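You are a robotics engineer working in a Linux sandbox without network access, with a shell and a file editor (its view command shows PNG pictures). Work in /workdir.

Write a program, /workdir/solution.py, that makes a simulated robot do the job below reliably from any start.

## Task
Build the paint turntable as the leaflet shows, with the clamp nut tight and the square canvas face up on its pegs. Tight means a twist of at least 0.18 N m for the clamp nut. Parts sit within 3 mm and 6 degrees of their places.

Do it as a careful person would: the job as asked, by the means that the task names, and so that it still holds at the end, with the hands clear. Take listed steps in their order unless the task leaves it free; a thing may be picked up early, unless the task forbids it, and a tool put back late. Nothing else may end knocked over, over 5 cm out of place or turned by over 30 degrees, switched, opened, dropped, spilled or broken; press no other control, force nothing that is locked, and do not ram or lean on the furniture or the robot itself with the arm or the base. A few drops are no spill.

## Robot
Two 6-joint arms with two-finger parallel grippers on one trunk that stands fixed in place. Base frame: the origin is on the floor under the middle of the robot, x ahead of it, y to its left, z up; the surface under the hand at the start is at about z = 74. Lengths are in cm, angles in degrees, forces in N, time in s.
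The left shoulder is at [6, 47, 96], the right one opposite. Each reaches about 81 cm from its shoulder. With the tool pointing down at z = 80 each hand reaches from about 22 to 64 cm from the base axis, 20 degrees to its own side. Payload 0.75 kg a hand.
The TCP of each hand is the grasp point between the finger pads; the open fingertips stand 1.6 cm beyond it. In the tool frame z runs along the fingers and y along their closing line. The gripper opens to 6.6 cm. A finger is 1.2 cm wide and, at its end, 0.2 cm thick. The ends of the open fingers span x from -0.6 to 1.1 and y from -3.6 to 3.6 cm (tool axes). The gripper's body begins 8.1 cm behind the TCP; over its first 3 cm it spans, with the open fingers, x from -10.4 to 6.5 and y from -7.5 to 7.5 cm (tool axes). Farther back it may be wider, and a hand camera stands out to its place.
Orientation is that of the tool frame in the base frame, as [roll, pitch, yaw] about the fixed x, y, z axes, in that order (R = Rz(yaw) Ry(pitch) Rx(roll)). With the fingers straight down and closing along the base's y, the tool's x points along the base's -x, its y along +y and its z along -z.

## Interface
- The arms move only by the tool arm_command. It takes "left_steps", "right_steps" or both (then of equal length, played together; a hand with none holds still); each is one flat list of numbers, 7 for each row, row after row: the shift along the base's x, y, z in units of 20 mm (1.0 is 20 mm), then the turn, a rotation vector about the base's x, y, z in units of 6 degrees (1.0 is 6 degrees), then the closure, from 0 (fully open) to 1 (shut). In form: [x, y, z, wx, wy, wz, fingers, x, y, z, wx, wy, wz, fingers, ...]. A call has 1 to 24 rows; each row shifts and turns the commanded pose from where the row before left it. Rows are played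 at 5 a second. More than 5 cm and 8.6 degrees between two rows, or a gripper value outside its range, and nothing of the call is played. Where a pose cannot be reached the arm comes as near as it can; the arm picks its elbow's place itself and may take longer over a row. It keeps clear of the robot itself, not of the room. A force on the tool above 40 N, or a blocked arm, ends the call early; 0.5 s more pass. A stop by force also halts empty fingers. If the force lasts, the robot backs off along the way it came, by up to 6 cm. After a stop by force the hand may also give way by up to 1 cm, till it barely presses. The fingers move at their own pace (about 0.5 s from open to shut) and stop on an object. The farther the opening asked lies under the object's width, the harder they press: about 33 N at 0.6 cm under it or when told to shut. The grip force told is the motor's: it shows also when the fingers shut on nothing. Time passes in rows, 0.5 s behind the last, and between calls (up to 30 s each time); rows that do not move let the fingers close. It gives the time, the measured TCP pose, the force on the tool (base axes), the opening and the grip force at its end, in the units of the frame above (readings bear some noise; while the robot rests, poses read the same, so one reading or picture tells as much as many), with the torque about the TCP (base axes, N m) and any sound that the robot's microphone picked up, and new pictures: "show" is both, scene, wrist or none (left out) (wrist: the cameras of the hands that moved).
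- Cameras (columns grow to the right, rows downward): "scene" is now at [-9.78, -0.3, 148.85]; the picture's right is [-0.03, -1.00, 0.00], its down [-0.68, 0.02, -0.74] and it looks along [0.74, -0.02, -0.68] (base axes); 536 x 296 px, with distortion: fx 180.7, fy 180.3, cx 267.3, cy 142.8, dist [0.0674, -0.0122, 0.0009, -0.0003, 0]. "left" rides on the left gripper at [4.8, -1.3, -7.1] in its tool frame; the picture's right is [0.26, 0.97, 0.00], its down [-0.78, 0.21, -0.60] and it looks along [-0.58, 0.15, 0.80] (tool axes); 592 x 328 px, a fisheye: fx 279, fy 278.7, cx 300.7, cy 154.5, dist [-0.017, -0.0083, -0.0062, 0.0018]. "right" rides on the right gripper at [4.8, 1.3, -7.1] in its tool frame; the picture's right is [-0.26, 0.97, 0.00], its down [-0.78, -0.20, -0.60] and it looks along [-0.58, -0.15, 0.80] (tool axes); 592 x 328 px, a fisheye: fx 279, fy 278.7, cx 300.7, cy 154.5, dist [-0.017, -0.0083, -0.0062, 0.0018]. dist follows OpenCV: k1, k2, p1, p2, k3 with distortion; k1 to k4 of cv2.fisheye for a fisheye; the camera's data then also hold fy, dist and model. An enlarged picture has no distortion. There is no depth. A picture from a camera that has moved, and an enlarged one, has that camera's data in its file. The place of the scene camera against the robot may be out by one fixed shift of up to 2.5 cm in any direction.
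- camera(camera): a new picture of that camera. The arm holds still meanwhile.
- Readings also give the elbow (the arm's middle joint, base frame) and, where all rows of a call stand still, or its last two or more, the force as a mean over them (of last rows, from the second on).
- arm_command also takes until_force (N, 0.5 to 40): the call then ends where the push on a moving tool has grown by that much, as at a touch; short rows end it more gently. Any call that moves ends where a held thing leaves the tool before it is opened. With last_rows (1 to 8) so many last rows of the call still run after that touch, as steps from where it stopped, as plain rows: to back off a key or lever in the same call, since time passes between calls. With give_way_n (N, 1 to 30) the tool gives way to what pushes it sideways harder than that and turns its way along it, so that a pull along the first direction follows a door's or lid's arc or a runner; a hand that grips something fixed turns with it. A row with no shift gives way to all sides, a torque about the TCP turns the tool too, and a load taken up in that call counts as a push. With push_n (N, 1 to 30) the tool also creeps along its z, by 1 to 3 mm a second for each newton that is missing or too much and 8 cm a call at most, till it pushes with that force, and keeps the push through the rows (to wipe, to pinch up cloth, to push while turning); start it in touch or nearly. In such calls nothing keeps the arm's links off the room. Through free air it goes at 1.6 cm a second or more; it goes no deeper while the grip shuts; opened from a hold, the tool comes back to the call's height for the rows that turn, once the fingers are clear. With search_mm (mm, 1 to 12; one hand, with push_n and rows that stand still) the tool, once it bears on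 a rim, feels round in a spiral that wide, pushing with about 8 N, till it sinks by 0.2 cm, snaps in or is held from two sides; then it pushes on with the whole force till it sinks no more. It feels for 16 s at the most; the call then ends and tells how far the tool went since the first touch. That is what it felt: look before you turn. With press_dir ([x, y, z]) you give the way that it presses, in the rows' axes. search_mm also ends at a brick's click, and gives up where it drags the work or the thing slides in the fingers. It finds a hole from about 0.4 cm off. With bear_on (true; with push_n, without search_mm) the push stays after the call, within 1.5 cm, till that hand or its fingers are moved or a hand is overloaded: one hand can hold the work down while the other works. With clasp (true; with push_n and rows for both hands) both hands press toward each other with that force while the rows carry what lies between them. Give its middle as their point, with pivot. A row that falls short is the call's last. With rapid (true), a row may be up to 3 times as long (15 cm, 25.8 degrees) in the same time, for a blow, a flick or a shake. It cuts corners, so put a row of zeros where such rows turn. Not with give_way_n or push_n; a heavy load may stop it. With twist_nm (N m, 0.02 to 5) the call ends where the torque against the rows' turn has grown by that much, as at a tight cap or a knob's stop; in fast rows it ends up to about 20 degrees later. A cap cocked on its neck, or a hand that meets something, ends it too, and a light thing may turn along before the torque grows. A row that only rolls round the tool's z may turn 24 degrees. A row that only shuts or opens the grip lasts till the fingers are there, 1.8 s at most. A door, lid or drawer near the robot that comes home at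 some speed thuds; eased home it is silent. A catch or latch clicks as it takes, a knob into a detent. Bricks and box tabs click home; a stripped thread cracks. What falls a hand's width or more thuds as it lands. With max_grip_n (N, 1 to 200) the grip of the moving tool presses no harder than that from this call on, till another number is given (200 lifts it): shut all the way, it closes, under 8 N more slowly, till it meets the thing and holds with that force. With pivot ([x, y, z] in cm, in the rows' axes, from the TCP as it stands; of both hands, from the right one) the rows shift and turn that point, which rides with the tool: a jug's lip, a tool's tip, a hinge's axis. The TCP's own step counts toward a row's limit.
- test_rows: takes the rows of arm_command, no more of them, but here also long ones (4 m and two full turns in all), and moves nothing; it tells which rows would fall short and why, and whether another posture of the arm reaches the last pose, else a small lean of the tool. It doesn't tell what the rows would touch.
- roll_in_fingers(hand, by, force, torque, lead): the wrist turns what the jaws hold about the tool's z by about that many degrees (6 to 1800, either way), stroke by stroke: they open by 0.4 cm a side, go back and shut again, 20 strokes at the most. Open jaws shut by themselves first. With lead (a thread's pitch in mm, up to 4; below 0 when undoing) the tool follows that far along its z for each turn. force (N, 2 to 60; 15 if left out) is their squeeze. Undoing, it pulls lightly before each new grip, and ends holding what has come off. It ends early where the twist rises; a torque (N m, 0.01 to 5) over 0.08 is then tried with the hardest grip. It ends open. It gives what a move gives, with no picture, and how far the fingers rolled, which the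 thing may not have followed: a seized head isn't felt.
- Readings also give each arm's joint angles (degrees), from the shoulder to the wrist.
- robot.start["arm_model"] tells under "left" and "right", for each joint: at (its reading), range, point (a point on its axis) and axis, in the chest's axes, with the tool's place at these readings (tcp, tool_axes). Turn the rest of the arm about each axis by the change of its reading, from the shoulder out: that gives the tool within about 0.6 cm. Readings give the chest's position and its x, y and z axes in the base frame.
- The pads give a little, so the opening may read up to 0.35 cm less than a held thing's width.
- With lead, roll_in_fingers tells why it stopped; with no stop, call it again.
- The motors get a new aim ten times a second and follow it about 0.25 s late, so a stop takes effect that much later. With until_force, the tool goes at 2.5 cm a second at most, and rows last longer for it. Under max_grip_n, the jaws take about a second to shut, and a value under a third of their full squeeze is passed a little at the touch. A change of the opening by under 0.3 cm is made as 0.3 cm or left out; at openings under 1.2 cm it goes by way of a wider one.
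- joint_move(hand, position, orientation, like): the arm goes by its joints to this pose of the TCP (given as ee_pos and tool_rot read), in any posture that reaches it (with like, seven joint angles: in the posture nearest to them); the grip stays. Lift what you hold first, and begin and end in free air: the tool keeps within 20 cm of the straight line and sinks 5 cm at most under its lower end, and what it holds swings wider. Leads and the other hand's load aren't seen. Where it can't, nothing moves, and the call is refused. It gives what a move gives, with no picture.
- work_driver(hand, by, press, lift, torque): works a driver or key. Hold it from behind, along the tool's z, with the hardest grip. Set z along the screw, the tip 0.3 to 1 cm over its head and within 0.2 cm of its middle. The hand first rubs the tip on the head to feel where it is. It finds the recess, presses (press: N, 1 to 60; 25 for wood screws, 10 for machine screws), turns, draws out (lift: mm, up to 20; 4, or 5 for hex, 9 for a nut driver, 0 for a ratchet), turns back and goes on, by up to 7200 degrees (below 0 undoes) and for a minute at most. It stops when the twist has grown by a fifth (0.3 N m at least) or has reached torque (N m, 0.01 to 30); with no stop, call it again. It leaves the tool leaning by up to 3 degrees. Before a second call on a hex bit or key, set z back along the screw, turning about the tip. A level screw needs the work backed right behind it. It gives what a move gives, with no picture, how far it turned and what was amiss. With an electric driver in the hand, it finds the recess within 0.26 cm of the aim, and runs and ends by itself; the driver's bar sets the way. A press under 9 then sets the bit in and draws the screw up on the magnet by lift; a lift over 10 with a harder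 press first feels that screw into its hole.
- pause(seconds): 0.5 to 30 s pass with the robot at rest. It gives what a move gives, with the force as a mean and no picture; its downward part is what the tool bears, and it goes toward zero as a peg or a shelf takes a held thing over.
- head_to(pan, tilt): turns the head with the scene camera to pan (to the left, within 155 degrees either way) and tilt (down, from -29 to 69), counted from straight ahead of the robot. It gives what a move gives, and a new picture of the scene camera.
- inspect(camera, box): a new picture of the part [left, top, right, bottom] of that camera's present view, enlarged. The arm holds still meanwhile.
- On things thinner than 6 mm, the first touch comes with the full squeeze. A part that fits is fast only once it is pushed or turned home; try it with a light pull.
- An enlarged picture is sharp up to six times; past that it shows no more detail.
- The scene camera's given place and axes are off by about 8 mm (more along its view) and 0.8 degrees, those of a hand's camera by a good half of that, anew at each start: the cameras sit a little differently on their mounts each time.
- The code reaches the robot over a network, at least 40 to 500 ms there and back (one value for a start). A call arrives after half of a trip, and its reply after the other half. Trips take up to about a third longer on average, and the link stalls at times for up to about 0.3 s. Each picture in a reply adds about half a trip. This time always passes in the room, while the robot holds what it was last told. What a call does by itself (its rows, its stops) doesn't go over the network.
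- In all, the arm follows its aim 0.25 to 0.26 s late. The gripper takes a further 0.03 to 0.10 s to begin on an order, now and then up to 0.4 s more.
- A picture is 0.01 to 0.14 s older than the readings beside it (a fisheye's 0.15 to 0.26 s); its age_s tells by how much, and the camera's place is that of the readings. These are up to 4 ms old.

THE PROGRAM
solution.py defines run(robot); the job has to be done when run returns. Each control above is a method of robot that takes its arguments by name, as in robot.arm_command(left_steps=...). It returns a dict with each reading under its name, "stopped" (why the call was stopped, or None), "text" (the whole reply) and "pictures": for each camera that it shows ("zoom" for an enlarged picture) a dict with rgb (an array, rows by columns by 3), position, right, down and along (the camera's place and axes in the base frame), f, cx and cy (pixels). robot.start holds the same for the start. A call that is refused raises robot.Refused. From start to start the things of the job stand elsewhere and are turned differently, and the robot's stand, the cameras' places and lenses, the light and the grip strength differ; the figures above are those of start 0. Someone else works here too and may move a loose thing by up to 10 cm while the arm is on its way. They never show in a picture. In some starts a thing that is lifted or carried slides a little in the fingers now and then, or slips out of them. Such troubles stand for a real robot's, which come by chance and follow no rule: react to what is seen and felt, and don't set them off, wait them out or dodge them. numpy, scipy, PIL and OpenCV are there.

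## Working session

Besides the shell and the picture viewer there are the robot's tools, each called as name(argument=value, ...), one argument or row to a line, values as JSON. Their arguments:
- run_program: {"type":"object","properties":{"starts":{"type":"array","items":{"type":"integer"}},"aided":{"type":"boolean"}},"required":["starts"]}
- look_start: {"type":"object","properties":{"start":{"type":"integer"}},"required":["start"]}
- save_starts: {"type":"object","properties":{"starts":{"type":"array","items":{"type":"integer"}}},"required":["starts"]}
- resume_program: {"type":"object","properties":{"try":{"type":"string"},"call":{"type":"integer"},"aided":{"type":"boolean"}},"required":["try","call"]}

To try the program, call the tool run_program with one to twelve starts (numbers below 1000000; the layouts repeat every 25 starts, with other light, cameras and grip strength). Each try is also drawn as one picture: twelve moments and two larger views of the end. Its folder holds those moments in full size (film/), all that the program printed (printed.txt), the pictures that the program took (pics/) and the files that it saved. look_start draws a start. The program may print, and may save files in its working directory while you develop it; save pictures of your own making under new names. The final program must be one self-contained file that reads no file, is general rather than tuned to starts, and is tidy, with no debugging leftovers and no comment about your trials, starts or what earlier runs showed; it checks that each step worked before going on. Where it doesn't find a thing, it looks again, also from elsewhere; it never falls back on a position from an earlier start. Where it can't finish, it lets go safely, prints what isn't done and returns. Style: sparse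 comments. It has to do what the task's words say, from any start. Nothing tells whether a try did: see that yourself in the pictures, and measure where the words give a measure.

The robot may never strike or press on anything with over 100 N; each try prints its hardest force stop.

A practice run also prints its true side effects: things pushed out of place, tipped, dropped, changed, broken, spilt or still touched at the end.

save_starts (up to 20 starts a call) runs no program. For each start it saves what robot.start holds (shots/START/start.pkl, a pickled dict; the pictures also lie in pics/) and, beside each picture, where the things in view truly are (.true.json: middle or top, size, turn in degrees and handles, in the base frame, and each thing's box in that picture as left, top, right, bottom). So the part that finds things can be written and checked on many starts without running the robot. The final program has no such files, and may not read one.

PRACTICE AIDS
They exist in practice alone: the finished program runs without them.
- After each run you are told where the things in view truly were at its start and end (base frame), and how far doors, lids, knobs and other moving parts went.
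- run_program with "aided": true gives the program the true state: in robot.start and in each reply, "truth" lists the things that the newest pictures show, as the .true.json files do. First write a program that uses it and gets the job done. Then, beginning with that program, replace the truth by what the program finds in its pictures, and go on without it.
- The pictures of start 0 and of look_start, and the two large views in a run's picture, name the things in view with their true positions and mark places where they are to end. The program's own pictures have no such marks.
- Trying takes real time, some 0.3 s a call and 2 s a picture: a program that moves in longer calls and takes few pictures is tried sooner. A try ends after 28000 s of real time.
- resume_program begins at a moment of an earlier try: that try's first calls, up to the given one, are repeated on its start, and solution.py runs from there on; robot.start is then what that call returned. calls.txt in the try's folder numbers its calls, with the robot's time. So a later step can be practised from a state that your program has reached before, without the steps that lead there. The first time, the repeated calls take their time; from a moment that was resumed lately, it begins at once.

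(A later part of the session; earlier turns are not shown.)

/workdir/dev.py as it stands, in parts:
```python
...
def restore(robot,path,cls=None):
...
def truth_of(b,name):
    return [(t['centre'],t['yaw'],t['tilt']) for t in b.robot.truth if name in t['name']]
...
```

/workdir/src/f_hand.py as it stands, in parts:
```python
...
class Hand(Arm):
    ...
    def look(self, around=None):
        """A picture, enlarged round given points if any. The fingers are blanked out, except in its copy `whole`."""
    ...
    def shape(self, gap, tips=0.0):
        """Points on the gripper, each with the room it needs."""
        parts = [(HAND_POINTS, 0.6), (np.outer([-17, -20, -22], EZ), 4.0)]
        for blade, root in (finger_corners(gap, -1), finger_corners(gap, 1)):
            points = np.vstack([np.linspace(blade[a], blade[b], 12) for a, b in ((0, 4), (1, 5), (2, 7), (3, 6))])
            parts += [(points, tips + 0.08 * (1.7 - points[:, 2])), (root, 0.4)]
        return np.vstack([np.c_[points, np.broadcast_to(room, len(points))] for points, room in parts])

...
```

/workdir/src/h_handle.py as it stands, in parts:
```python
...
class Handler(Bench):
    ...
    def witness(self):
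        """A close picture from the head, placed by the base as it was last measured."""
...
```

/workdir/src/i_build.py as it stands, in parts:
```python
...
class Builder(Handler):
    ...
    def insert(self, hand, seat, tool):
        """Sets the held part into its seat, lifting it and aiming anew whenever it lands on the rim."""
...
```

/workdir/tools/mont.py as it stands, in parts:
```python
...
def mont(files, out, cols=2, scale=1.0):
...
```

resume_program(
  try="053_start0",
  call=721,
  aided=true,
)

```text
start 0: the program ran to its end; ended at 1325 s after 52 calls; force stops 0; side effects: spin peg0 on the floor; spin peg2 on the floor; spin canvas is still touched; picture: runs/054_start0/film.png
truly, at the start (base frame, cm): thrust bearing middle [30.4, 17.9, 75.4], turned 171.0 degrees; turntable hub middle [40.3, 24.5, 77.5], turned -90.0 degrees; turntable arm middle [51.3, 28.6, 75.5], turned -80.0 degrees; turntable arm middle [56.8, 26.0, 75.5], turned -90.0 degrees; thick washer middle [43.8, 15.3, 75.1], turned 20.0 degrees; canvas peg middle [40.2, 19.5, 77.0], turned -88.0 degrees; canvas peg middle [61.5, 31.9, 77.0], turned -167.0 degrees; canvas peg middle [48.7, 14.2, 77.0], turned -155.0 degrees; canvas peg middle [29.1, 27.6, 77.0], turned 117.0 degrees; square canvas middle [45.8, -41.6, 82.5], turned -90.0 degrees; splash wall middle [45.8, -21.9, 80.4], turned 0.0 degrees; splash wall middle [45.8, -26.4, 80.4], turned 0.0 degrees; splash wall middle [45.8, -30.9, 80.4], turned 0.0 degrees; splash wall middle [45.8, -35.4, 80.4], turned 0.0 degrees; clamp nut middle [63.6, 27.0, 75.2], turned 63.0 degrees; turntable base middle [45.8, -4.0, 77.2], turned -90.0 degrees
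truly, at the end (base frame, cm): thrust bearing middle [45.8, -4.0, 77.2], turned 135.0 degrees; turntable hub middle [45.7, -4.1, 80.3], turned 131.0 degrees; turntable arm middle [45.7, -4.1, 80.8], turned -135.0 degrees; turntable arm middle [45.7, -4.1, 80.8], turned -45.0 degrees; thick washer middle [45.7, -4.0, 81.6], turned -47.0 degrees; canvas peg middle [33.9, -15.7, 1.2], turned -78.0 degrees; canvas peg middle [56.6, -43.6, 1.2], turned 4.0 degrees; square canvas middle [45.5, -4.0, 84.2], turned 180.0 degrees; splash wall middle [45.8, -21.8, 80.4], turned 0.0 degrees; splash wall middle [45.8, -26.3, 80.4], turned 0.0 degrees; splash wall middle [45.8, -30.8, 80.4], turned 0.0 degrees; splash wall middle [45.8, -35.3, 80.4], turned 0.0 degrees; clamp nut middle [45.7, -4.1, 82.5], turned 20.0 degrees; turntable base middle [45.8, -4.1, 77.2], turned -90.0 degrees; turntable board middle [45.8, -4.0, 75.4], turned -90.0 degrees; turntable leaflet middle [80.5, -6.2, 87.3], turned -88.0 degrees
 0.11  0.1   0.12]86.23 4.5s
   check_base 0.55[ 1.41 -0.44 -0.89  0.08 -0.68 -0.09] 0.4s
witness 0.6982319469035329 1527 [-1.42  0.32  0.9   0.    0.01  0.  ]
   check_load 0.61[  1.82  -0.86   7.86  -1.88 127.18 126.77] 0.2s
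   check_rotor 0.36[   0.05   -0.      2.83   -0.75    1.02 -137.31] 1.3s
 * 742 low canvas [-0.18 -0.04  0.49  1.58  0.09  3.86] 0.61 gap 1.6 [([46.7, -4.2, 85.0], -178.0, 9)]
   inch [ 0.03 -0.04 -0.14 -0.03  0.31  0.42]87.53 9.2s
   check_base 0.52[ 1.18 -0.42 -1.06 -0.14  0.04 -0.41] 0.6s
witness 0.7268806593220787 1407 [-1.25  0.3   1.14  0.   -0.    0.01]
   check_load 0.66[  1.84  -1.05   7.75  -1.33 125.68 127.38] 0.3s
   check_rotor 0.38[   0.02    0.03    2.92   -0.96    0.11 -134.42] 1.0s
 * 745 hover canvas [-0.23 -0.18  1.67  1.64  0.7   1.51] 0.66 gap 1.6 [([46.6, -4.2, 86.3], -178.0, 9)]
   inch [ 0.06 -0.36 -0.25 -0.53  0.05 -0.21]87.17 3.8s
   inch [ 0.02 -0.03  0.07  0.2   0.27  0.31]87.32 2.2s
   inch [ 0.02 -0.02  0.22  0.2   0.27  0.33]87.32 1.8s
   inch [0.01 0.07 0.24 0.69 0.27 0.43]87.27 1.8s
   inch [-0.04 -0.06 -0.21 -0.33  0.4   0.47]86.8 1.7s
   inch [-0.   -0.04 -0.03  0.09  0.37  0.36]86.54 1.6s
   inch [0.05 0.11 0.09 0.31 0.45 0.34]86.41 3.9s
   inch [0.11 0.07 0.11 0.34 0.76 0.25]86.34 5.1s
   inch [ 0.15  0.04  0.3   0.41 -0.31  0.34]86.11 4.8s
   inch [ 0.15 -0.01  0.36  0.51 -0.19  0.16]86.08 4.8s
   inch [ 0.21  0.06  0.37  0.49 -0.04  0.37]86.03 4.9s
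   inch [0.19 0.04 0.33 0.58 0.12 0.28]86.0 5.1s
   inch [0.18 0.02 0.34 0.56 0.18 0.23]86.02 4.8s
   check_base 0.50[ 1.21 -0.52 -0.95 -0.53  0.32 -0.41] 0.5s
witness 0.7082877684215019 1582 [-1.31  0.39  1.07  0.01 -0.    0.01]
   check_load 0.71[  1.84  -1.03   8.    -1.27 126.21 126.96] 0.1s
   check_rotor 0.36[   0.1    -0.09    2.9    -1.47    0.83 -126.81] 0.7s
 * 760 low canvas [ 0.17  0.15  0.09  0.58 -1.18 -7.29] 0.71 gap 1.64 [([47.0, -4.0, 84.9], -179.0, 8)]
left 0.0899667769381125
## checkpoint canlow call 760 clock 1311.3
2.6 2.61 [([47.0, -4.0, 84.7], -179.0, 5)]
3.6 3.63 [([46.9, -4.0, 84.5], -179.0, 2)]
4.6 4.64 [([46.8, -4.0, 84.4], -179.0, 1)]
5.6 5.62 [([46.7, -4.0, 84.2], -178.0, 4)]
6.6 6.59 [([46.7, -4.0, 84.1], -178.0, 7)]
witness 0.5780238701218282 1698 [-1.27  0.4   1.03  0.   -0.    0.01]
[([45.5, -4.0, 84.2], 180.0, 3)] [([45.7, -4.1, 80.8], -135.0, 0), ([45.7, -4.1, 80.8], -45.0, 0)] [([33.9, -15.7, 1.2], -78.0, 90), ([56.6, -43.6, 1.2], 4.0, 90), ([50.2, -8.6, 82.5], -165.0, 1)]
## checkpoint canon call 773 clock 1324.6
```

```bash
cd /workdir && cat runs/054_start0/printed.txt | cut -c1-220; tail -30 runs/053_start0/printed.txt | cut -c1-300; ls runs/054_start0/*.jpg
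```

```text
   check_base 0.53[ 0.52 -0.24 -0.28  0.43 -0.55 -0.07] 0.3s
witness 0.7448941390379311 1298 [-0.57  0.13  0.38 -0.    0.01  0.  ]
   check_load 0.76[  2.03  -0.76   7.3   -0.91 126.89 125.77] 0.2s
   check_rotor 0.55[  -0.04   -0.1     2.99   -0.04   -0.45 -134.85] 0.8s
   check_base 0.54[ 0.74 -0.32 -0.47  0.7  -0.73 -0.21] 0.3s
witness 0.7164916837023967 1448 [-0.78  0.21  0.57 -0.    0.01  0.  ]
   check_load 0.67[  1.9   -0.78   7.41  -1.48 126.36 125.53] 0.2s
   check_rotor 0.51[   0.05   -0.01    2.92   -0.83    0.4  -134.1 ] 0.7s
 * 727 hover canvas [-0.29 -0.    1.48 -0.87 -0.16 -1.38] 0.67 gap 1.64 [([46.3, -4.2, 86.4], -180.0, 9)]
   inch [-0.04  0.17  0.01  0.45  0.01 -0.1 ]87.47 2.8s
   inch [-0.05  0.17 -0.11  0.04 -0.21  0.04]87.34 1.3s
   inch [-0.03  0.02 -0.09 -0.15 -0.28 -0.23]87.36 1.4s
   inch [-0.02  0.04  0.18  0.19 -0.13 -0.27]87.33 1.4s
   inch [-0.03  0.01 -0.01  0.02 -0.01 -0.22]87.07 1.3s
   inch [-0.07 -0.07 -0.12 -0.18  0.06 -0.27]86.74 1.3s
   inch [ 0.02 -0.09  0.15  0.13  0.23 -0.33]86.68 1.4s
   inch [0.01 0.07 0.17 0.14 0.14 0.07]86.57 2.5s
   inch [ 0.03 -0.02  0.14 -0.01  0.12  0.01]86.32 3.2s
   inch [ 0.08  0.03  0.33  0.01 -0.11  0.18]86.24 4.3s
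   inch [0.11 0.01 0.28 0.1  0.09 0.13]86.21 4.0s
   inch [ 0.12 -0.01  0.29  0.17  0.1   0.12]86.23 4.2s
   inch [ 0.12 -0.01  0.29  0.11  0.1   0.12]86.23 4.5s
   check_base 0.55[ 1.41 -0.44 -0.89  0.08 -0.68 -0.09] 0.4s
witness 0.6982319469035329 1527 [-1.42  0.32  0.9   0.    0.01  0.  ]
   check_load 0.61[  1.82  -0.86   7.86  -1.88 127.18 126.77] 0.2s
   check_rotor 0.36[   0.05   -0.      2.83   -0.75    1.02 -137.31] 1.3s
 * 742 low canvas [-0.18 -0.04  0.49  1.58  0.09  3.86] 0.61 gap 1.6 [([46.7, -4.2, 85.0], -178.0, 9)]
   inch [ 0.03 -0.04 -0.14 -0.03  0.31  0.42]87.53 9.2s
   check_base 0.52[ 1.18 -0.42 -1.06 -0.14  0.04 -0.41] 0.6s
witness 0.7268806593220787 1407 [-1.25  0.3   1.14  0.   -0.    0.01]
   check_load 0.66[  1.84  -1.05   7.75  -1.33 125.68 127.38] 0.3s
   check_rotor 0.38[   0.02    0.03    2.92   -0.96    0.11 -134.42] 1.0s
 * 745 hover canvas [-0.23 -0.18  1.67  1.64  0.7   1.51] 0.66 gap 1.6 [([46.6, -4.2, 86.3], -178.0, 9)]
   inch [ 0.06 -0.36 -0.25 -0.53  0.05 -0.21]87.17 3.8s
   inch [ 0.02 -0.03  0.07  0.2   0.27  0.31]87.32 2.2s
   inch [ 0.02 -0.02  0.22  0.2   0.27  0.33]87.32 1.8s
   inch [0.01 0.07 0.24 0.69 0.27 0.43]87.27 1.8s
   inch [-0.04 -0.06 -0.21 -0.33  0.4   0.47]86.8 1.7s
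   inch [-0.   -0.04 -0.03  0.09  0.37  0.36]86.54 1.6s
   inch [0.05 0.11 0.09 0.31 0.45 0.34]86.41 3.9s
   inch [0.11 0.07 0.11 0.34 0.76 0.25]86.34 5.1s
   inch [ 0.15  0.04  0.3   0.41 -0.31  0.34]86.11 4.8s
   inch [ 0.15 -0.01  0.36  0.51 -0.19  0.16]86.08 4.8s
   inch [ 0.21  0.06  0.37  0.49 -0.04  0.37]86.03 4.9s
   inch [0.19 0.04 0.33 0.58 0.12 0.28]86.0 5.1s
   inch [0.18 0.02 0.34 0.56 0.18 0.23]86.02 4.8s
   check_base 0.50[ 1.21 -0.52 -0.95 -0.53  0.32 -0.41] 0.5s
witness 0.7082877684215019 1582 [-1.31  0.39  1.07  0.01 -0.    0.01]
   check_load 0.71[  1.84  -1.03   8.    -1.27 126.21 126.96] 0.1s
   check_rotor 0.36[   0.1    -0.09    2.9    -1.47    0.83 -126.81] 0.7s
 * 760 low canvas [ 0.17  0.15  0.09  0.58 -1.18 -7.29] 0.71 gap 1.64 [([47.0, -4.0, 84.9], -179.0, 8)]
left 0.0899667769381125
## checkpoint canlow call 760 clock 1311.3
2.6 2.61 [([47.0, -4.0, 84.7], -179.0, 5)]
3.6 3.63 [([46.9, -4.0, 84.5], -179.0, 2)]
4.6 4.64 [([46.8, -4.0, 84.4], -179.0, 1)]
5.6 5.62 [([46.7, -4.0, 84.2], -178.0, 4)]
6.6 6.59 [([46.7, -4.0, 84.1], -178.0, 7)]
witness 0.5780238701218282 1698 [-1.27  0.4   1.03  0.   -0.    0.01]
[([45.5, -4.0, 84.2], 180.0, 3)] [([45.7, -4.1, 80.8], -135.0, 0), ([45.7, -4.1, 80.8], -45.0, 0)] [([33.9, -15.7, 1.2], -78.0, 90), ([56.6, -43.6, 1.2], 4.0, 90), ([50.2, -8.6, 82.5], -165.0, 1)]
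## checkpoint canon call 773 clock 1324.6
 * 630 low peg [ 0.02 -0.06  0.66 -0.88 -0.49 -0.  ] 0.69 gap 2.15 [([40.7, -8.1, 83.2], -151.0, 1), ([41.7, 0.9, 82.4], -176.0, 0)]
 * 633 low peg [ 0.06 -0.03  0.29  0.24  0.21  0.  ] 0.69 gap 2.15 [([40.6, -7.8, 82.8], -151.0, 0), ([41.9, 1.1, 82.4], -178.0, 0)]
left 0.2940546792001726
(np.float64(-0.06233793509780128), np.float64(0.007842688508773548), np.float64(0.6869848113507462)) [([40.7, -7.8, 82.4], -151.0, 0), ([50.9, -0.2, 82.4], -175.0, 0), ([41.9, 1.1, 82.4], -178.0, 0), ([29.1, 27.6, 77.0], 117.0, 0)]
route 5.033790889591624 32
leg left 42.05654726086101 [-0.58  0.    3.16] True 0.0 [50.04 -8.91 80.6 ]
 * 658 hover peg [ 0.08  0.07  1.5  -0.35 -0.05  0.  ] 0.74 gap 2.15 [([40.6, -7.7, 82.4], -153.0, 0), ([51.0, -0.4, 82.4], -177.0, 0), ([49.5, -9.1, 84.0], -176.0, 1)]
 * 671 low peg [-0.53 -0.05  1.19 -1.77  1.28 -0.01] 0.75 gap 2.15 [([40.6, -7.7, 82.4], -153.0, 0), ([51.0, -0.4, 82.4], -177.0, 0), ([49.4, -9.2, 83.5], -177.0, 1)]
 * 675 hover peg [-0.19  0.15  1.87 -0.69  0.99 -0.01] 0.73 gap 2.15 [([40.6, -7.7, 82.4], -152.0, 0), ([51.0, -0.3, 82.4], -176.0, 0), ([49.5, -9.2, 84.1], -176.0, 1)]
 * 688 low peg [-0.36 -0.04  0.6  -1.79  0.65 -0.04] 0.75 gap 2.15 [([40.6, -7.8, 82.4], -152.0, 0), ([51.0, -0.4, 82.4], -176.0, 0), ([49.6, -9.2, 83.0], -176.0, 2)]
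 * 691 low peg [-0.49 -0.01  0.22 -0.77  1.29 -0.  ] 0.71 gap 2.15 [([40.6, -7.8, 82.4], -151.0, 0), ([50.9, -0.3, 82.4], -176.0, 0), ([49.6, -9.1, 82.6], -177.0, 1)]
left 0.22067784728702122
(np.float64(0.41203780017505665), np.float64(0.058607257247859645), np.float64(0.15425288672699797)) [([40.6, -7.8, 82.4], -151.0, 0), ([50.9, -0.3, 82.4], -176.0, 0), ([42.0, 1.1, 82.4], -179.0, 0), ([49.6, -9.2, 82.4], -176.0, 0)]
## checkpoint pegs call 695 clock 1188.9
shove 6.464934105913004 right 1.0461905551859563 30
shove -6.07758559926044 right 0.9591242317966756 29
[([45.8, -4.0, 80.8], -138.0, 0), ([45.8, -4.0, 80.8], -47.0, 0)] -137.68056664744088
## checkpoint turned call 706 clock 1220.8
   route  0.3s
leg right 81.12971959520864 [ 2.11 -7.4   0.83] True 0.0 [46.18 -3.62 84.63]
   spot canvas True 0.88[ 46.06 -42.22  82.54] 0.1s
   spot canvas True 0.87[ 46.08 -42.25  82.54] 0.1s
   check_load 0.86[  2.02  -0.78   7.56  -0.6  127.33 125.93] 0.1s
## checkpoint canheld call 716 clock 1238.6
   check_base 0.53[ 0.13 -0.3   0.09  0.48  0.03 -0.17] 0.3s
witness 0.7524969287913521 1286 [-0.31  0.19  0.14 -0.    0.    0.  ]
   check_load 0.82[  1.77  -0.83   7.63  -3.11 125.27 125.58] 0.2s
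   check_rotor 0.71[   0.      0.02    2.85    0.27   -0.83 -137.5 ] 0.7s
 * 721 over canvas [-0.15  0.01  2.25 -0.77  1.66 -1.95] 0.82 gap 1.6 [([45.9, -4.0, 87.6], 176.0, 10)]
## checkpoint canover call 721 clock 1254.7
runs/054_start0/dbg_727_hover.jpg
runs/054_start0/dbg_727_hoverw.jpg
runs/054_start0/dbg_742_low.jpg
runs/054_start0/dbg_742_loww.jpg
runs/054_start0/dbg_745_hover.jpg
runs/054_start0/dbg_745_hoverw.jpg
runs/054_start0/dbg_760_low.jpg
runs/054_start0/dbg_760_loww.jpg
```

View /workdir/runs/054_start0/film.png

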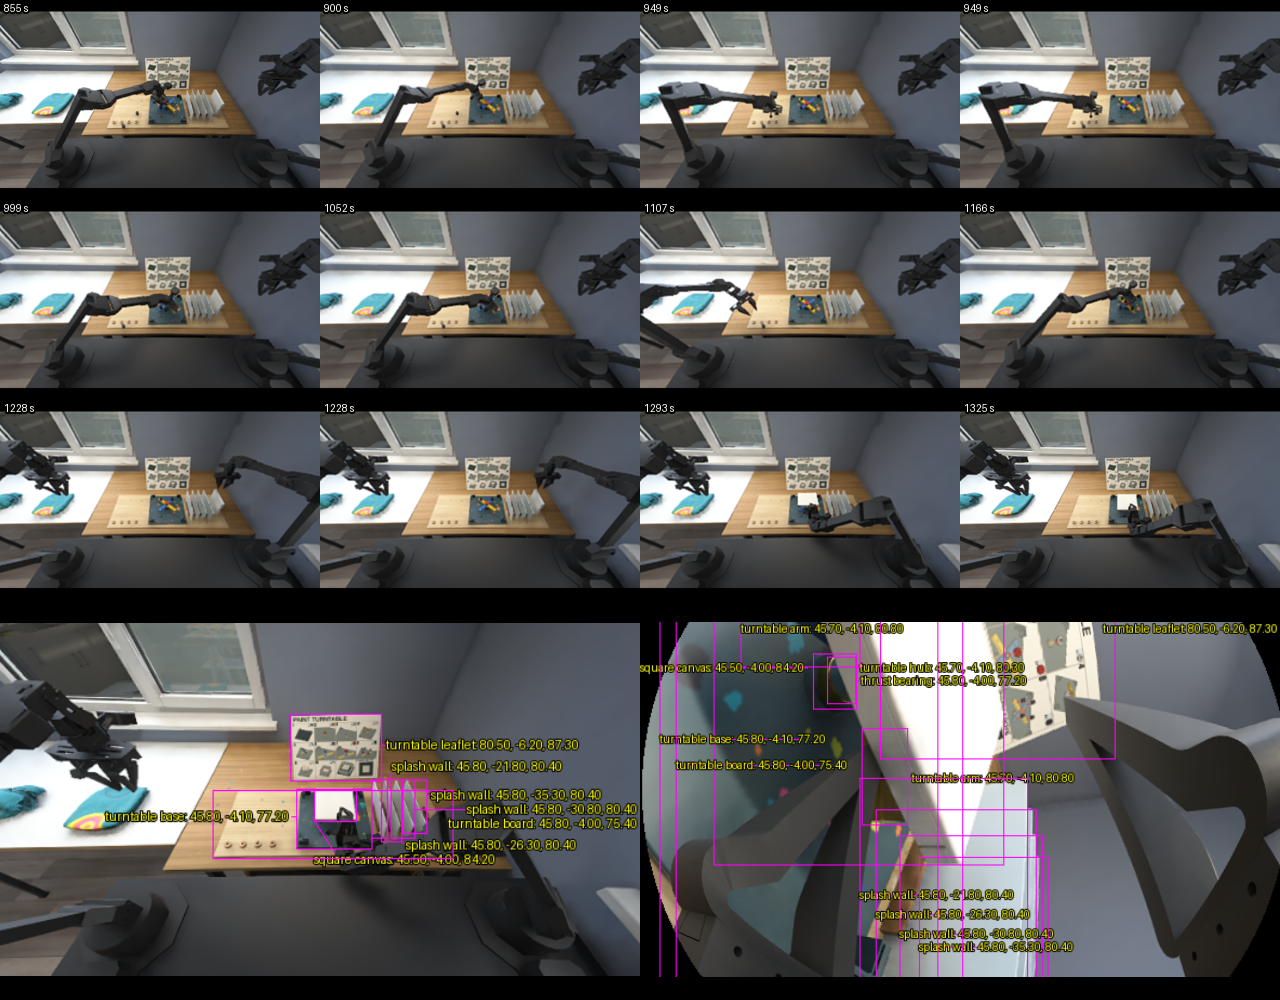

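```bash
cd /workdir && ls runs/054_start0/pics | tail -40; python -c "
from tools.mont import mont
import glob
d='runs/054_start0/'
mont([d+'dbg_727_hover.jpg',d+'dbg_742_low.jpg',d+'dbg_745_hover.jpg',d+'dbg_760_low.jpg'],'tmp/m.png',2,1.4)
mont([d+'dbg_727_hoverw.jpg',d+'dbg_742_loww.jpg',d+'dbg_745_hoverw.jpg',d+'dbg_760_loww.jpg'],'tmp/m2.png',2,0.9)
"
```

```text
799_zoom.json
799_zoom.png
801_right.json
801_right.png
802_zoom.json
802_zoom.png
804_right.json
804_right.png
805_zoom.json
805_zoom.png
819_right.json
819_right.png
820_zoom.json
820_zoom.png
822_right.json
822_right.png
823_zoom.json
823_zoom.png
838_right.json
838_right.png
839_zoom.json
839_zoom.png
841_right.json
841_right.png
843_right.json
843_right.png
845_right.json
845_right.png
847_right.json
847_right.png
849_right.json
849_right.png
851_right.json
851_right.png
852_zoom.json
852_zoom.png
```

View /workdir/tmp/m2.png

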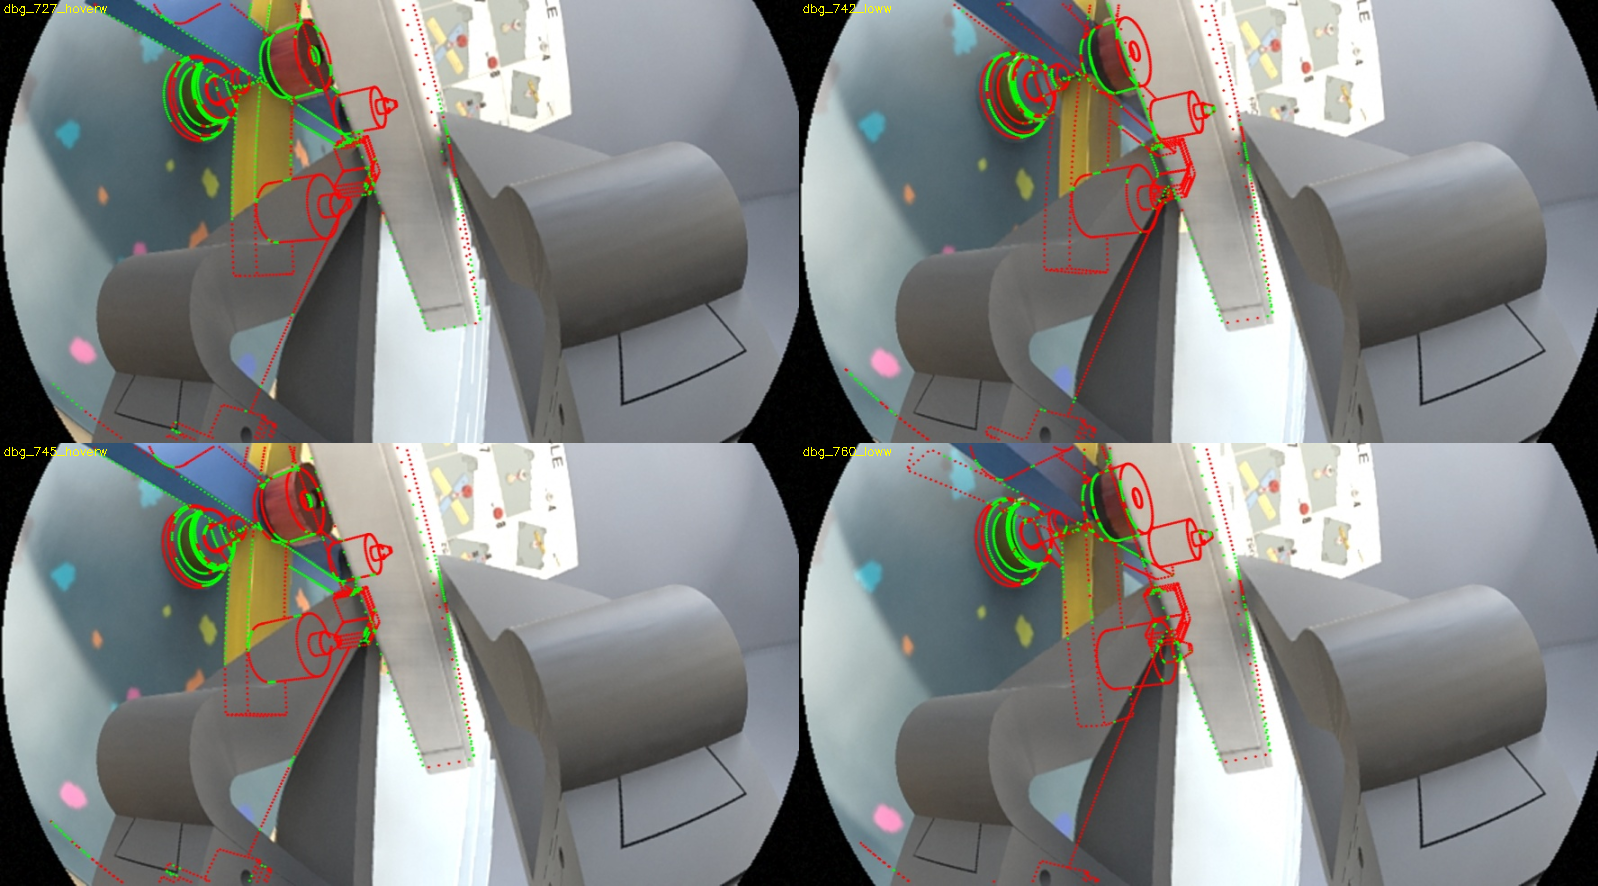

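```bash
cd /workdir && ls runs/053_start0/pics | tail -24 | tr '\n' ' '; python -c "
from tools.mont import mont
import glob
d='runs/053_start0/pics/'
f=sorted(glob.glob(d+'*.png'))
mont(f[-8:],'tmp/m.png',4,0.7)
d='runs/054_start0/pics/'
mont([d+'%d_zoom.png'%k for k in (799,802,805,820,823,839,852)],'tmp/m2.png',3,1.0)
"; grep -v "arm_command\|camera\|inspect" runs/054_start0/calls.txt | tail; cat runs/054_start0/pics/852_zoom.json | head -40
```

```text
764_zoom.json 764_zoom.png 766_left.json 766_left.png 767_zoom.json 767_zoom.png 770_left.json 770_left.png 771_zoom.json 771_zoom.png 777_right.json 777_right.png 782_right.json 782_right.png 784_right.json 784_right.png 786_right.json 786_right.png 793_right.json 793_right.png 797_right.json 797_right.png 798_zoom.json 798_zoom.png 16 27.1 s pause
31 65.5 s pause
34 68.6 s pause
37 71.7 s pause
428 788.3 s pause
429 789.5 s pause
430 790.8 s pause
432 793.7 s pause
433 794.9 s pause
434 796.1 s pause
{"position": [-10.18, -0.02, 148.22], "right": [-0.002, -1.0, 0.0], "down": [-0.7186, 0.0014, -0.6954], "along": [0.6954, -0.0014, -0.7186], "f": 793.2, "cx": 203.8, "cy": 91.2, "age_s": 0.103}
```

View /workdir/tmp/m.png

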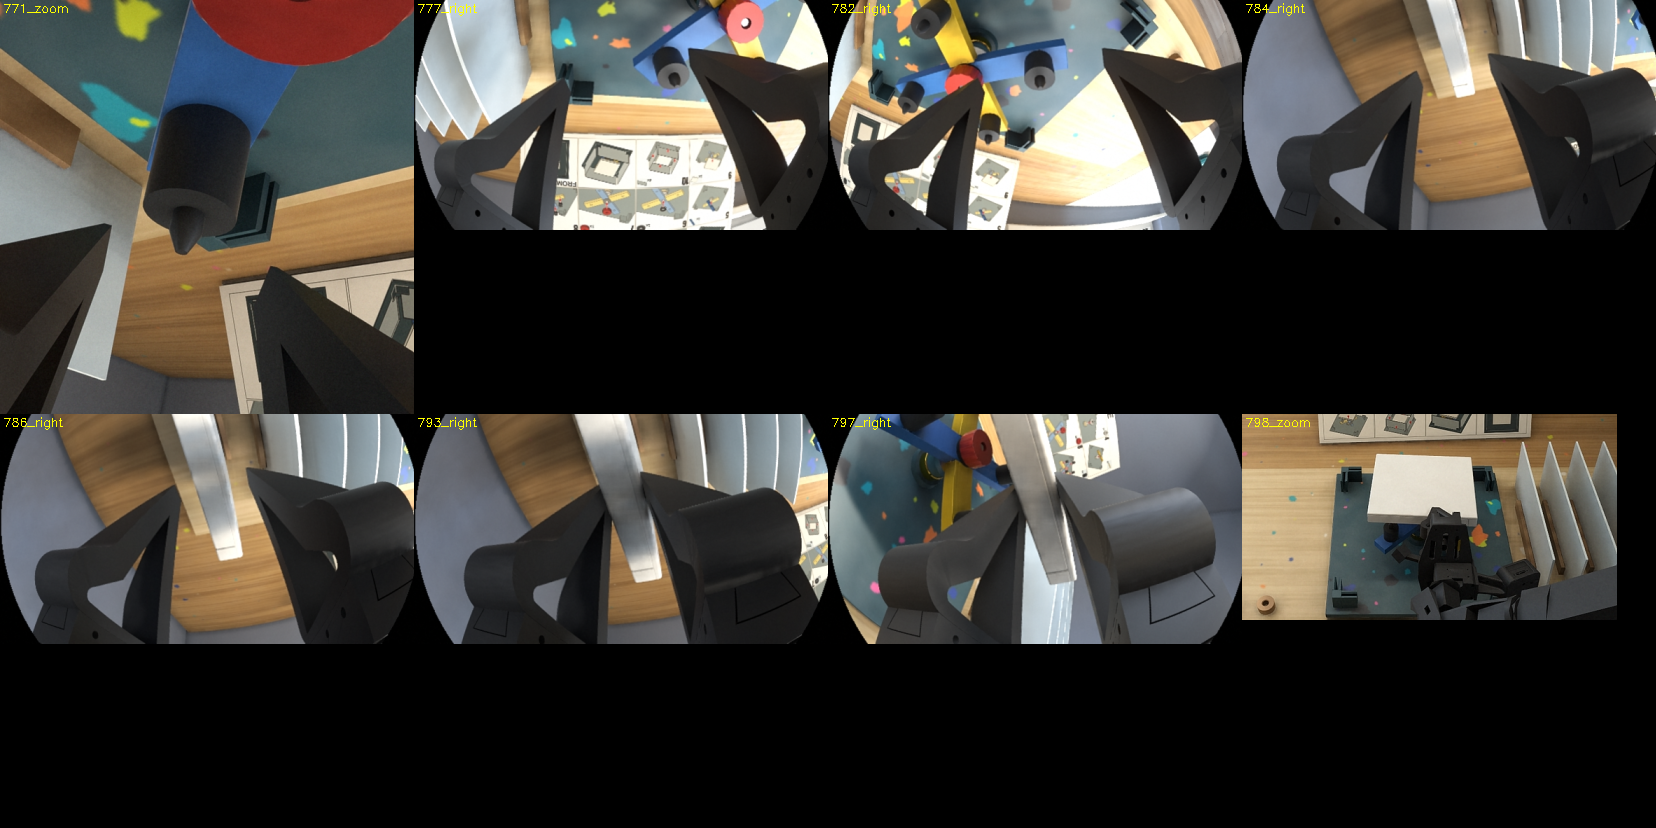

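View /workdir/tmp/m2.png

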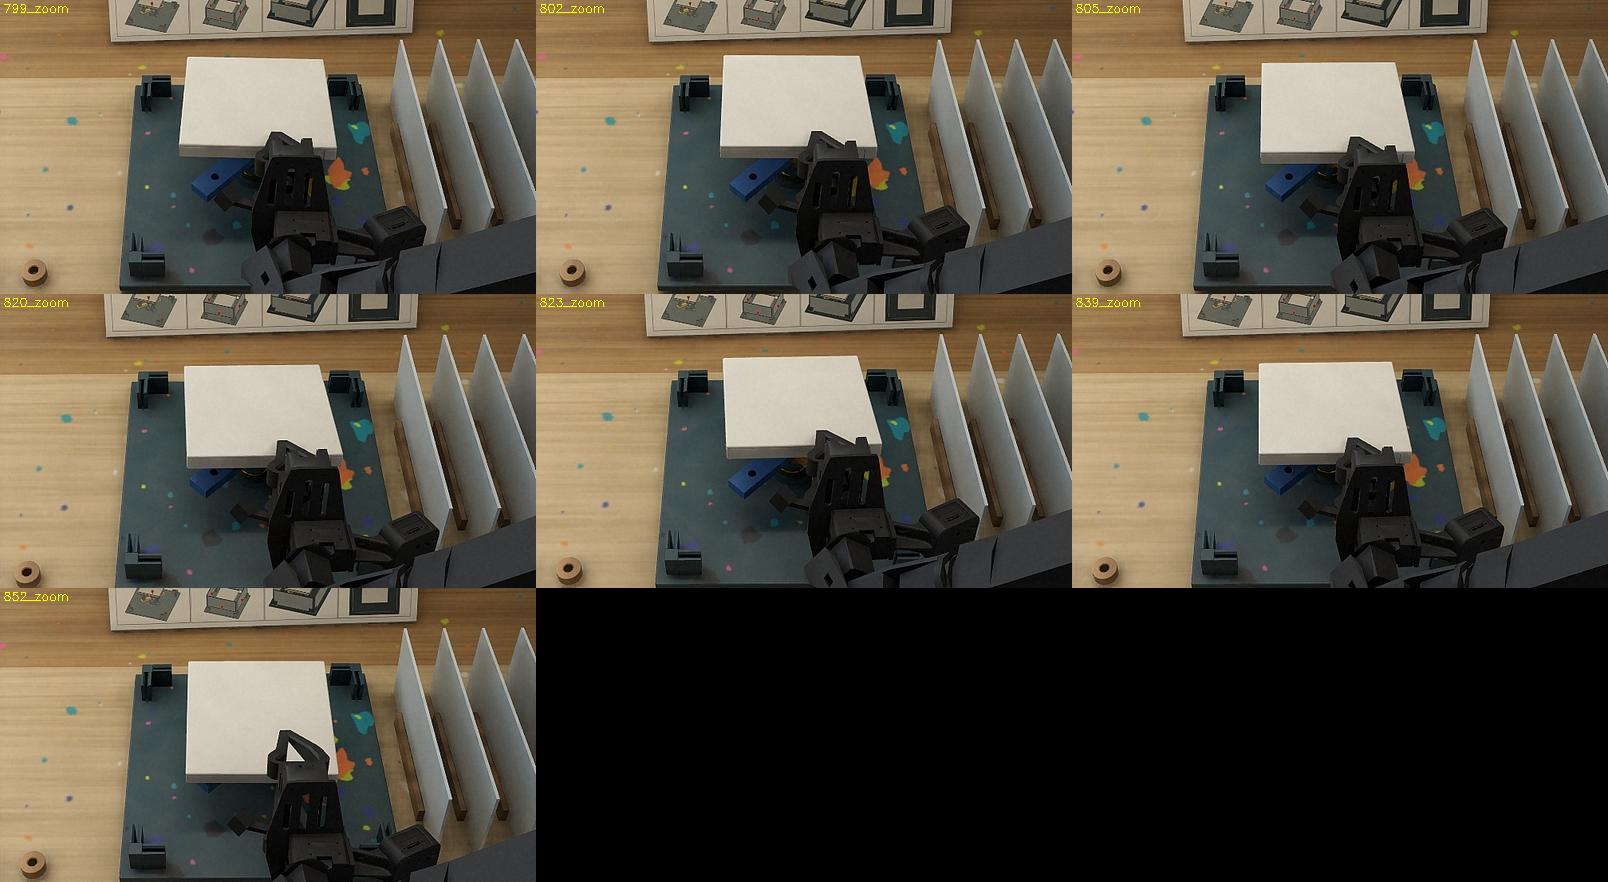

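```bash
cd /workdir && sed -n 715,730p runs/054_start0/calls.txt; ls runs/054_start0/pics | head -8; ls runs/054_start0/ runs/054_start0/film; tail -12 runs/053_start0/calls.txt
```

```text
715 1238.9 s arm_command
716 1239.1 s camera
717 1245.0 s arm_command
718 1250.5 s arm_command
719 1255.0 s arm_command
720 1255.2 s camera
721 1255.8 s inspect
722 1257.5 s arm_command
723 1257.7 s camera
724 1258.4 s inspect
725 1261.4 s arm_command
726 1261.6 s camera
727 1262.3 s inspect
728 1265.2 s arm_command
729 1266.7 s arm_command
730 1268.2 s arm_command
799_zoom.json
799_zoom.png
801_right.json
801_right.png
802_zoom.json
802_zoom.png
804_right.json
804_right.png
runs/054_start0/:
calls.txt
dbg_727_hover.jpg
dbg_727_hoverw.jpg
dbg_742_low.jpg
dbg_742_loww.jpg
dbg_745_hover.jpg
dbg_745_hoverw.jpg
dbg_760_low.jpg
dbg_760_loww.jpg
film
film.png
pics
printed.txt
solution.py
state_canlow.pkl
state_canon.pkl
view_727_hover.pkl
view_727_hoverw.pkl
view_742_low.pkl
view_742_loww.pkl
view_745_hover.pkl
view_745_hoverw.pkl
view_760_low.pkl
view_760_loww.pkl

runs/054_start0/film:
00_855s.png
01_900s.png
02_949s.png
03_949s.png
04_999s.png
05_1052s.png
06_1107s.png
07_1166s.png
08_1228s.png
09_1228s.png
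10_1293s.png
11_1325s.png
710 1229.9 s camera
711 1231.8 s arm_command
712 1233.4 s arm_command
713 1234.9 s arm_command
714 1236.5 s arm_command
715 1238.6 s arm_command
716 1238.8 s camera
717 1244.7 s arm_command
718 1250.2 s arm_command
719 1254.7 s arm_command
720 1254.9 s camera
721 1255.5 s inspect
```

```bash
cd /workdir && cat > solution.py <<'EOF'
import sys; sys.path.insert(0,'/workdir')
from head import *
def run(robot):
    b=restore(robot,'/workdir/runs/053_start0/state_canover.pkl',Finisher)
    v=b.witness(); print(truth_of(b,'peg'))
    b.right.look(); print(truth_of(b,'peg'))
EOF
```

```text
(no output)
```

resume_program(
  try="053_start0",
  call=721,
  aided=true,
)

```text
start 0: the program ran to its end; ended at 1257 s after 2 calls; force stops 0; side effects: spin peg0 on the floor; spin peg2 on the floor; spin canvas is still touched; picture: runs/055_start0/film.png
truly, at the start (base frame, cm): thrust bearing middle [30.4, 17.9, 75.4], turned 171.0 degrees; turntable hub middle [40.3, 24.5, 77.5], turned -90.0 degrees; turntable arm middle [51.3, 28.6, 75.5], turned -80.0 degrees; turntable arm middle [56.8, 26.0, 75.5], turned -90.0 degrees; thick washer middle [43.8, 15.3, 75.1], turned 20.0 degrees; canvas peg middle [40.2, 19.5, 77.0], turned -88.0 degrees; canvas peg middle [61.5, 31.9, 77.0], turned -167.0 degrees; canvas peg middle [48.7, 14.2, 77.0], turned -155.0 degrees; canvas peg middle [29.1, 27.6, 77.0], turned 117.0 degrees; square canvas middle [45.8, -41.6, 82.5], turned -90.0 degrees; splash wall middle [45.8, -21.9, 80.4], turned 0.0 degrees; splash wall middle [45.8, -26.4, 80.4], turned 0.0 degrees; splash wall middle [45.8, -30.9, 80.4], turned 0.0 degrees; splash wall middle [45.8, -35.4, 80.4], turned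 0.0 degrees; clamp nut middle [63.6, 27.0, 75.2], turned 63.0 degrees; turntable base middle [45.8, -4.0, 77.2], turned -90.0 degrees
truly, at the end (base frame, cm): thrust bearing middle [45.8, -4.0, 77.2], turned 135.0 degrees; turntable hub middle [45.8, -4.0, 80.3], turned 131.0 degrees; turntable arm middle [45.8, -4.0, 80.8], turned -135.0 degrees; turntable arm middle [45.8, -4.0, 80.8], turned -45.0 degrees; thick washer middle [45.8, -4.0, 81.6], turned -47.0 degrees; canvas peg middle [50.3, 0.5, 82.4], turned -145.0 degrees; canvas peg middle [50.4, -8.5, 82.4], turned -164.0 degrees; square canvas middle [45.7, -3.8, 87.8], turned 178.0 degrees; splash wall middle [45.8, -21.8, 80.4], turned 0.0 degrees; splash wall middle [45.8, -26.3, 80.4], turned 0.0 degrees; splash wall middle [45.8, -30.8, 80.4], turned 0.0 degrees; splash wall middle [45.8, -35.3, 80.4], turned 0.0 degrees; clamp nut middle [45.8, -4.0, 82.5], turned 20.0 degrees; turntable base middle [45.8, -4.1, 77.2], turned -90.0 degrees; turntable board middle [45.8, -4.0, 75.4], turned -90.0 degrees; turntable leaflet middle [80.5, -6.2, 87.3], turned -88.0 degrees
witness 0.7553729242807858 1263 [-0.3   0.19  0.13 -0.    0.    0.  ]
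[([50.3, 0.5, 82.4], -145.0, 0), ([50.4, -8.5, 82.4], -164.0, 0)]
[([50.3, 0.5, 82.4], -145.0, 0), ([50.4, -8.5, 82.4], -164.0, 0)]
```

```bash
cd /workdir && ls runs/055_start0/film; python -c "
import cv2,glob,numpy as np
fs=sorted(glob.glob('runs/054_start0/film/*.png'))+sorted(glob.glob('runs/055_start0/film/*.png'))
ims=[]
seen=set()
for f in sorted(fs,key=lambda f:int(f.split('_')[-1][:-5])):
    t=f.split('_')[-1]
    if t in seen: continue
    seen.add(t)
    im=cv2.imread(f); h,w=im.shape[:2]
    c=im[int(h*.40):int(h*.72),int(w*.34):int(w*.66)]; c=cv2.resize(c,(400,230),interpolation=cv2.INTER_CUBIC); cv2.putText(c,t,(3,15),0,.5,(0,255,255)); ims.append(c)
print(h,w,len(ims))
while len(ims)%4: ims.append(0*ims[0])
cv2.imwrite('tmp/m.png',np.vstack([np.hstack(ims[i:i+4]) for i in range(0,len(ims),4)]))
"; grep -n "\* " runs/053_start0/printed.txt | cut -c1-100
```

```text
00_1255s.png
01_1255s.png
02_1255s.png
03_1255s.png
04_1255s.png
05_1255s.png
06_1257s.png
07_1257s.png
08_1257s.png
09_1257s.png
10_1257s.png
11_1257s.png
400 640 12
2: * 486 hover peg [ 0.01  0.02  1.32 -0.08  0.37 -0.  ] 0.70 gap 2.15 [([50.6, 0.2, 83.8], -170.0, 
3: * 491 low peg [-0.05 -0.05  1.11 -0.27  0.34 -0.  ] 0.67 gap 2.15 [([50.5, 0.2, 83.6], -170.0, 1)
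4: * 494 hover peg [ 0.15 -0.14  1.52 -0.68 -0.51 -0.  ] 0.67 gap 2.15 [([50.7, 0.1, 84.0], -171.0, 
5: * 503 low peg [ 0.07 -0.07  0.98 -0.93 -0.41 -0.  ] 0.66 gap 2.15 [([50.6, 0.3, 83.5], -170.0, 1)
6: * 507 hover peg [ 0.02 -0.04  1.6  -0.13  0.43 -0.  ] 0.69 gap 2.15 [([50.6, 0.3, 84.1], -170.0, 
7: * 518 low peg [ 0.   -0.07  0.63 -0.96 -0.31 -0.  ] 0.70 gap 2.15 [([50.4, 0.4, 83.1], -170.0, 1)
8: * 522 low peg [ 0.04 -0.01  0.1  -0.72 -0.06 -0.  ] 0.68 gap 2.15 [([50.6, 0.3, 82.6], -170.0, 1)
12: * 547 hover peg [ 0.06 -0.    1.49  0.29  0.49  0.  ] 0.69 gap 2.15 [([41.0, -8.2, 84.0], -151.0
13: * 561 low peg [-0.12  0.04  1.03 -1.8   2.91 -0.02] 0.67 gap 2.15 [([40.8, -8.3, 83.3], -152.0, 
14: * 566 hover peg [-0.1   0.03  1.64 -1.14  0.48 -0.01] 0.69 gap 2.15 [([40.9, -8.2, 84.1], -151.0
15: * 573 low peg [-0.03  0.15  1.03 -2.84  1.85 -0.07] 0.70 gap 2.15 [([41.0, -8.3, 83.3], -151.0, 
16: * 578 hover peg [ 0.06  0.07  1.49 -0.69  0.31 -0.01] 0.68 gap 2.15 [([41.1, -8.2, 84.0], -151.0
17: * 587 low peg [ 0.08 -0.15  0.75 -0.33  1.05 -0.  ] 0.67 gap 2.15 [([40.9, -8.3, 83.3], -151.0, 
18: * 590 low peg [ 0.12 -0.07  0.75 -0.92  0.42 -0.01] 0.67 gap 2.15 [([41.1, -8.4, 83.3], -151.0, 
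19: * 593 hover peg [ 0.16 -0.14  1.39 -1.05  0.5  -0.01] 0.69 gap 2.15 [([41.0, -8.3, 83.9], -151.0
20: * 601 low peg [-0.03  0.04  1.13 -0.77  0.96 -0.01] 0.66 gap 2.15 [([40.9, -8.1, 83.6], -152.0, 
21: * 604 hover peg [ 0.02  0.03  1.46 -1.01  0.73 -0.01] 0.67 gap 2.15 [([40.9, -8.1, 84.0], -152.0
22: * 615 low peg [-0.11 -0.05  1.04 -0.66 -0.18 -0.01] 0.68 gap 2.15 [([40.8, -8.2, 83.5], -151.0, 
23: * 618 hover peg [ 0.06 -0.1   1.54  0.08 -0.1   0.  ] 0.70 gap 2.15 [([40.8, -8.2, 84.1], -151.0
24: * 630 low peg [ 0.02 -0.06  0.66 -0.88 -0.49 -0.  ] 0.69 gap 2.15 [([40.7, -8.1, 83.2], -151.0, 
25: * 633 low peg [ 0.06 -0.03  0.29  0.24  0.21  0.  ] 0.69 gap 2.15 [([40.6, -7.8, 82.8], -151.0, 
30: * 658 hover peg [ 0.08  0.07  1.5  -0.35 -0.05  0.  ] 0.74 gap 2.15 [([40.6, -7.7, 82.4], -153.0
31: * 671 low peg [-0.53 -0.05  1.19 -1.77  1.28 -0.01] 0.75 gap 2.15 [([40.6, -7.7, 82.4], -153.0, 
32: * 675 hover peg [-0.19  0.15  1.87 -0.69  0.99 -0.01] 0.73 gap 2.15 [([40.6, -7.7, 82.4], -152.0
33: * 688 low peg [-0.36 -0.04  0.6  -1.79  0.65 -0.04] 0.75 gap 2.15 [([40.6, -7.8, 82.4], -152.0, 
34: * 691 low peg [-0.49 -0.01  0.22 -0.77  1.29 -0.  ] 0.71 gap 2.15 [([40.6, -7.8, 82.4], -151.0, 
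52: * 721 over canvas [-0.15  0.01  2.25 -0.77  1.66 -1.95] 0.82 gap 1.6 [([45.9, -4.0, 87.6], 176.0
```

View /workdir/tmp/m.png

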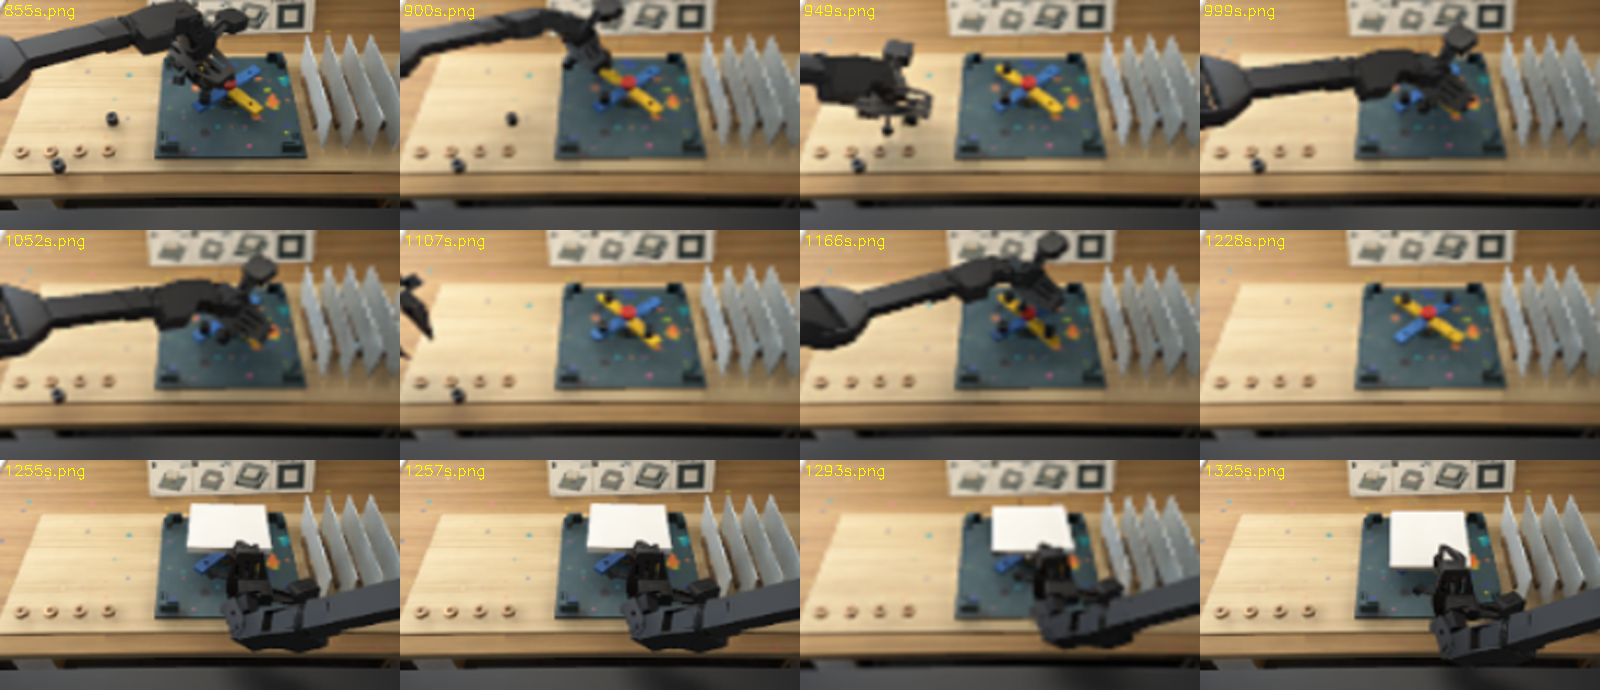

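```bash
cd /workdir && cat > solution.py <<'EOF'
def run(robot):
    r=robot.camera(camera='scene')
    print([(t['centre'],t['tilt']) for t in r['truth'] if 'peg' in t['name'] or 'arm' in t['name']])
EOF
sed -n 655,708p runs/054_start0/calls.txt | tr '\n' ';'
```

```text
655 1135.3 s arm_command;656 1136.9 s arm_command;657 1137.1 s camera;658 1137.4 s inspect;659 1140.4 s arm_command;660 1141.9 s arm_command;661 1143.5 s arm_command;662 1145.0 s arm_command;663 1146.5 s arm_command;664 1148.1 s arm_command;665 1149.6 s arm_command;666 1151.1 s arm_command;667 1152.7 s arm_command;668 1154.2 s arm_command;669 1155.7 s arm_command;670 1155.9 s camera;671 1156.3 s inspect;672 1159.0 s arm_command;673 1160.6 s arm_command;674 1160.8 s camera;675 1161.1 s inspect;676 1164.3 s arm_command;677 1165.8 s arm_command;678 1167.3 s arm_command;679 1168.9 s arm_command;680 1170.4 s arm_command;681 1171.9 s arm_command;682 1173.4 s arm_command;683 1175.0 s arm_command;684 1176.5 s arm_command;685 1178.0 s arm_command;686 1179.6 s arm_command;687 1179.8 s camera;688 1180.1 s inspect;689 1183.3 s arm_command;690 1183.5 s camera;691 1183.8 s inspect;692 1186.9 s arm_command;693 1189.1 s arm_command;694 1189.3 s camera;695 1189.6 s inspect;696 1196.9 s arm_command;697 1201.3 s arm_command;698 1204.4 s arm_command;699 1207.0 s arm_command;700 1208.7 s arm_command;701 1208.9 s camera;702 1213.6 s arm_command;703 1216.8 s arm_command;704 1219.3 s arm_command;705 1221.0 s arm_command;706 1221.2 s camera;707 1227.8 s arm_command;708 1228.1 s camera;
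```

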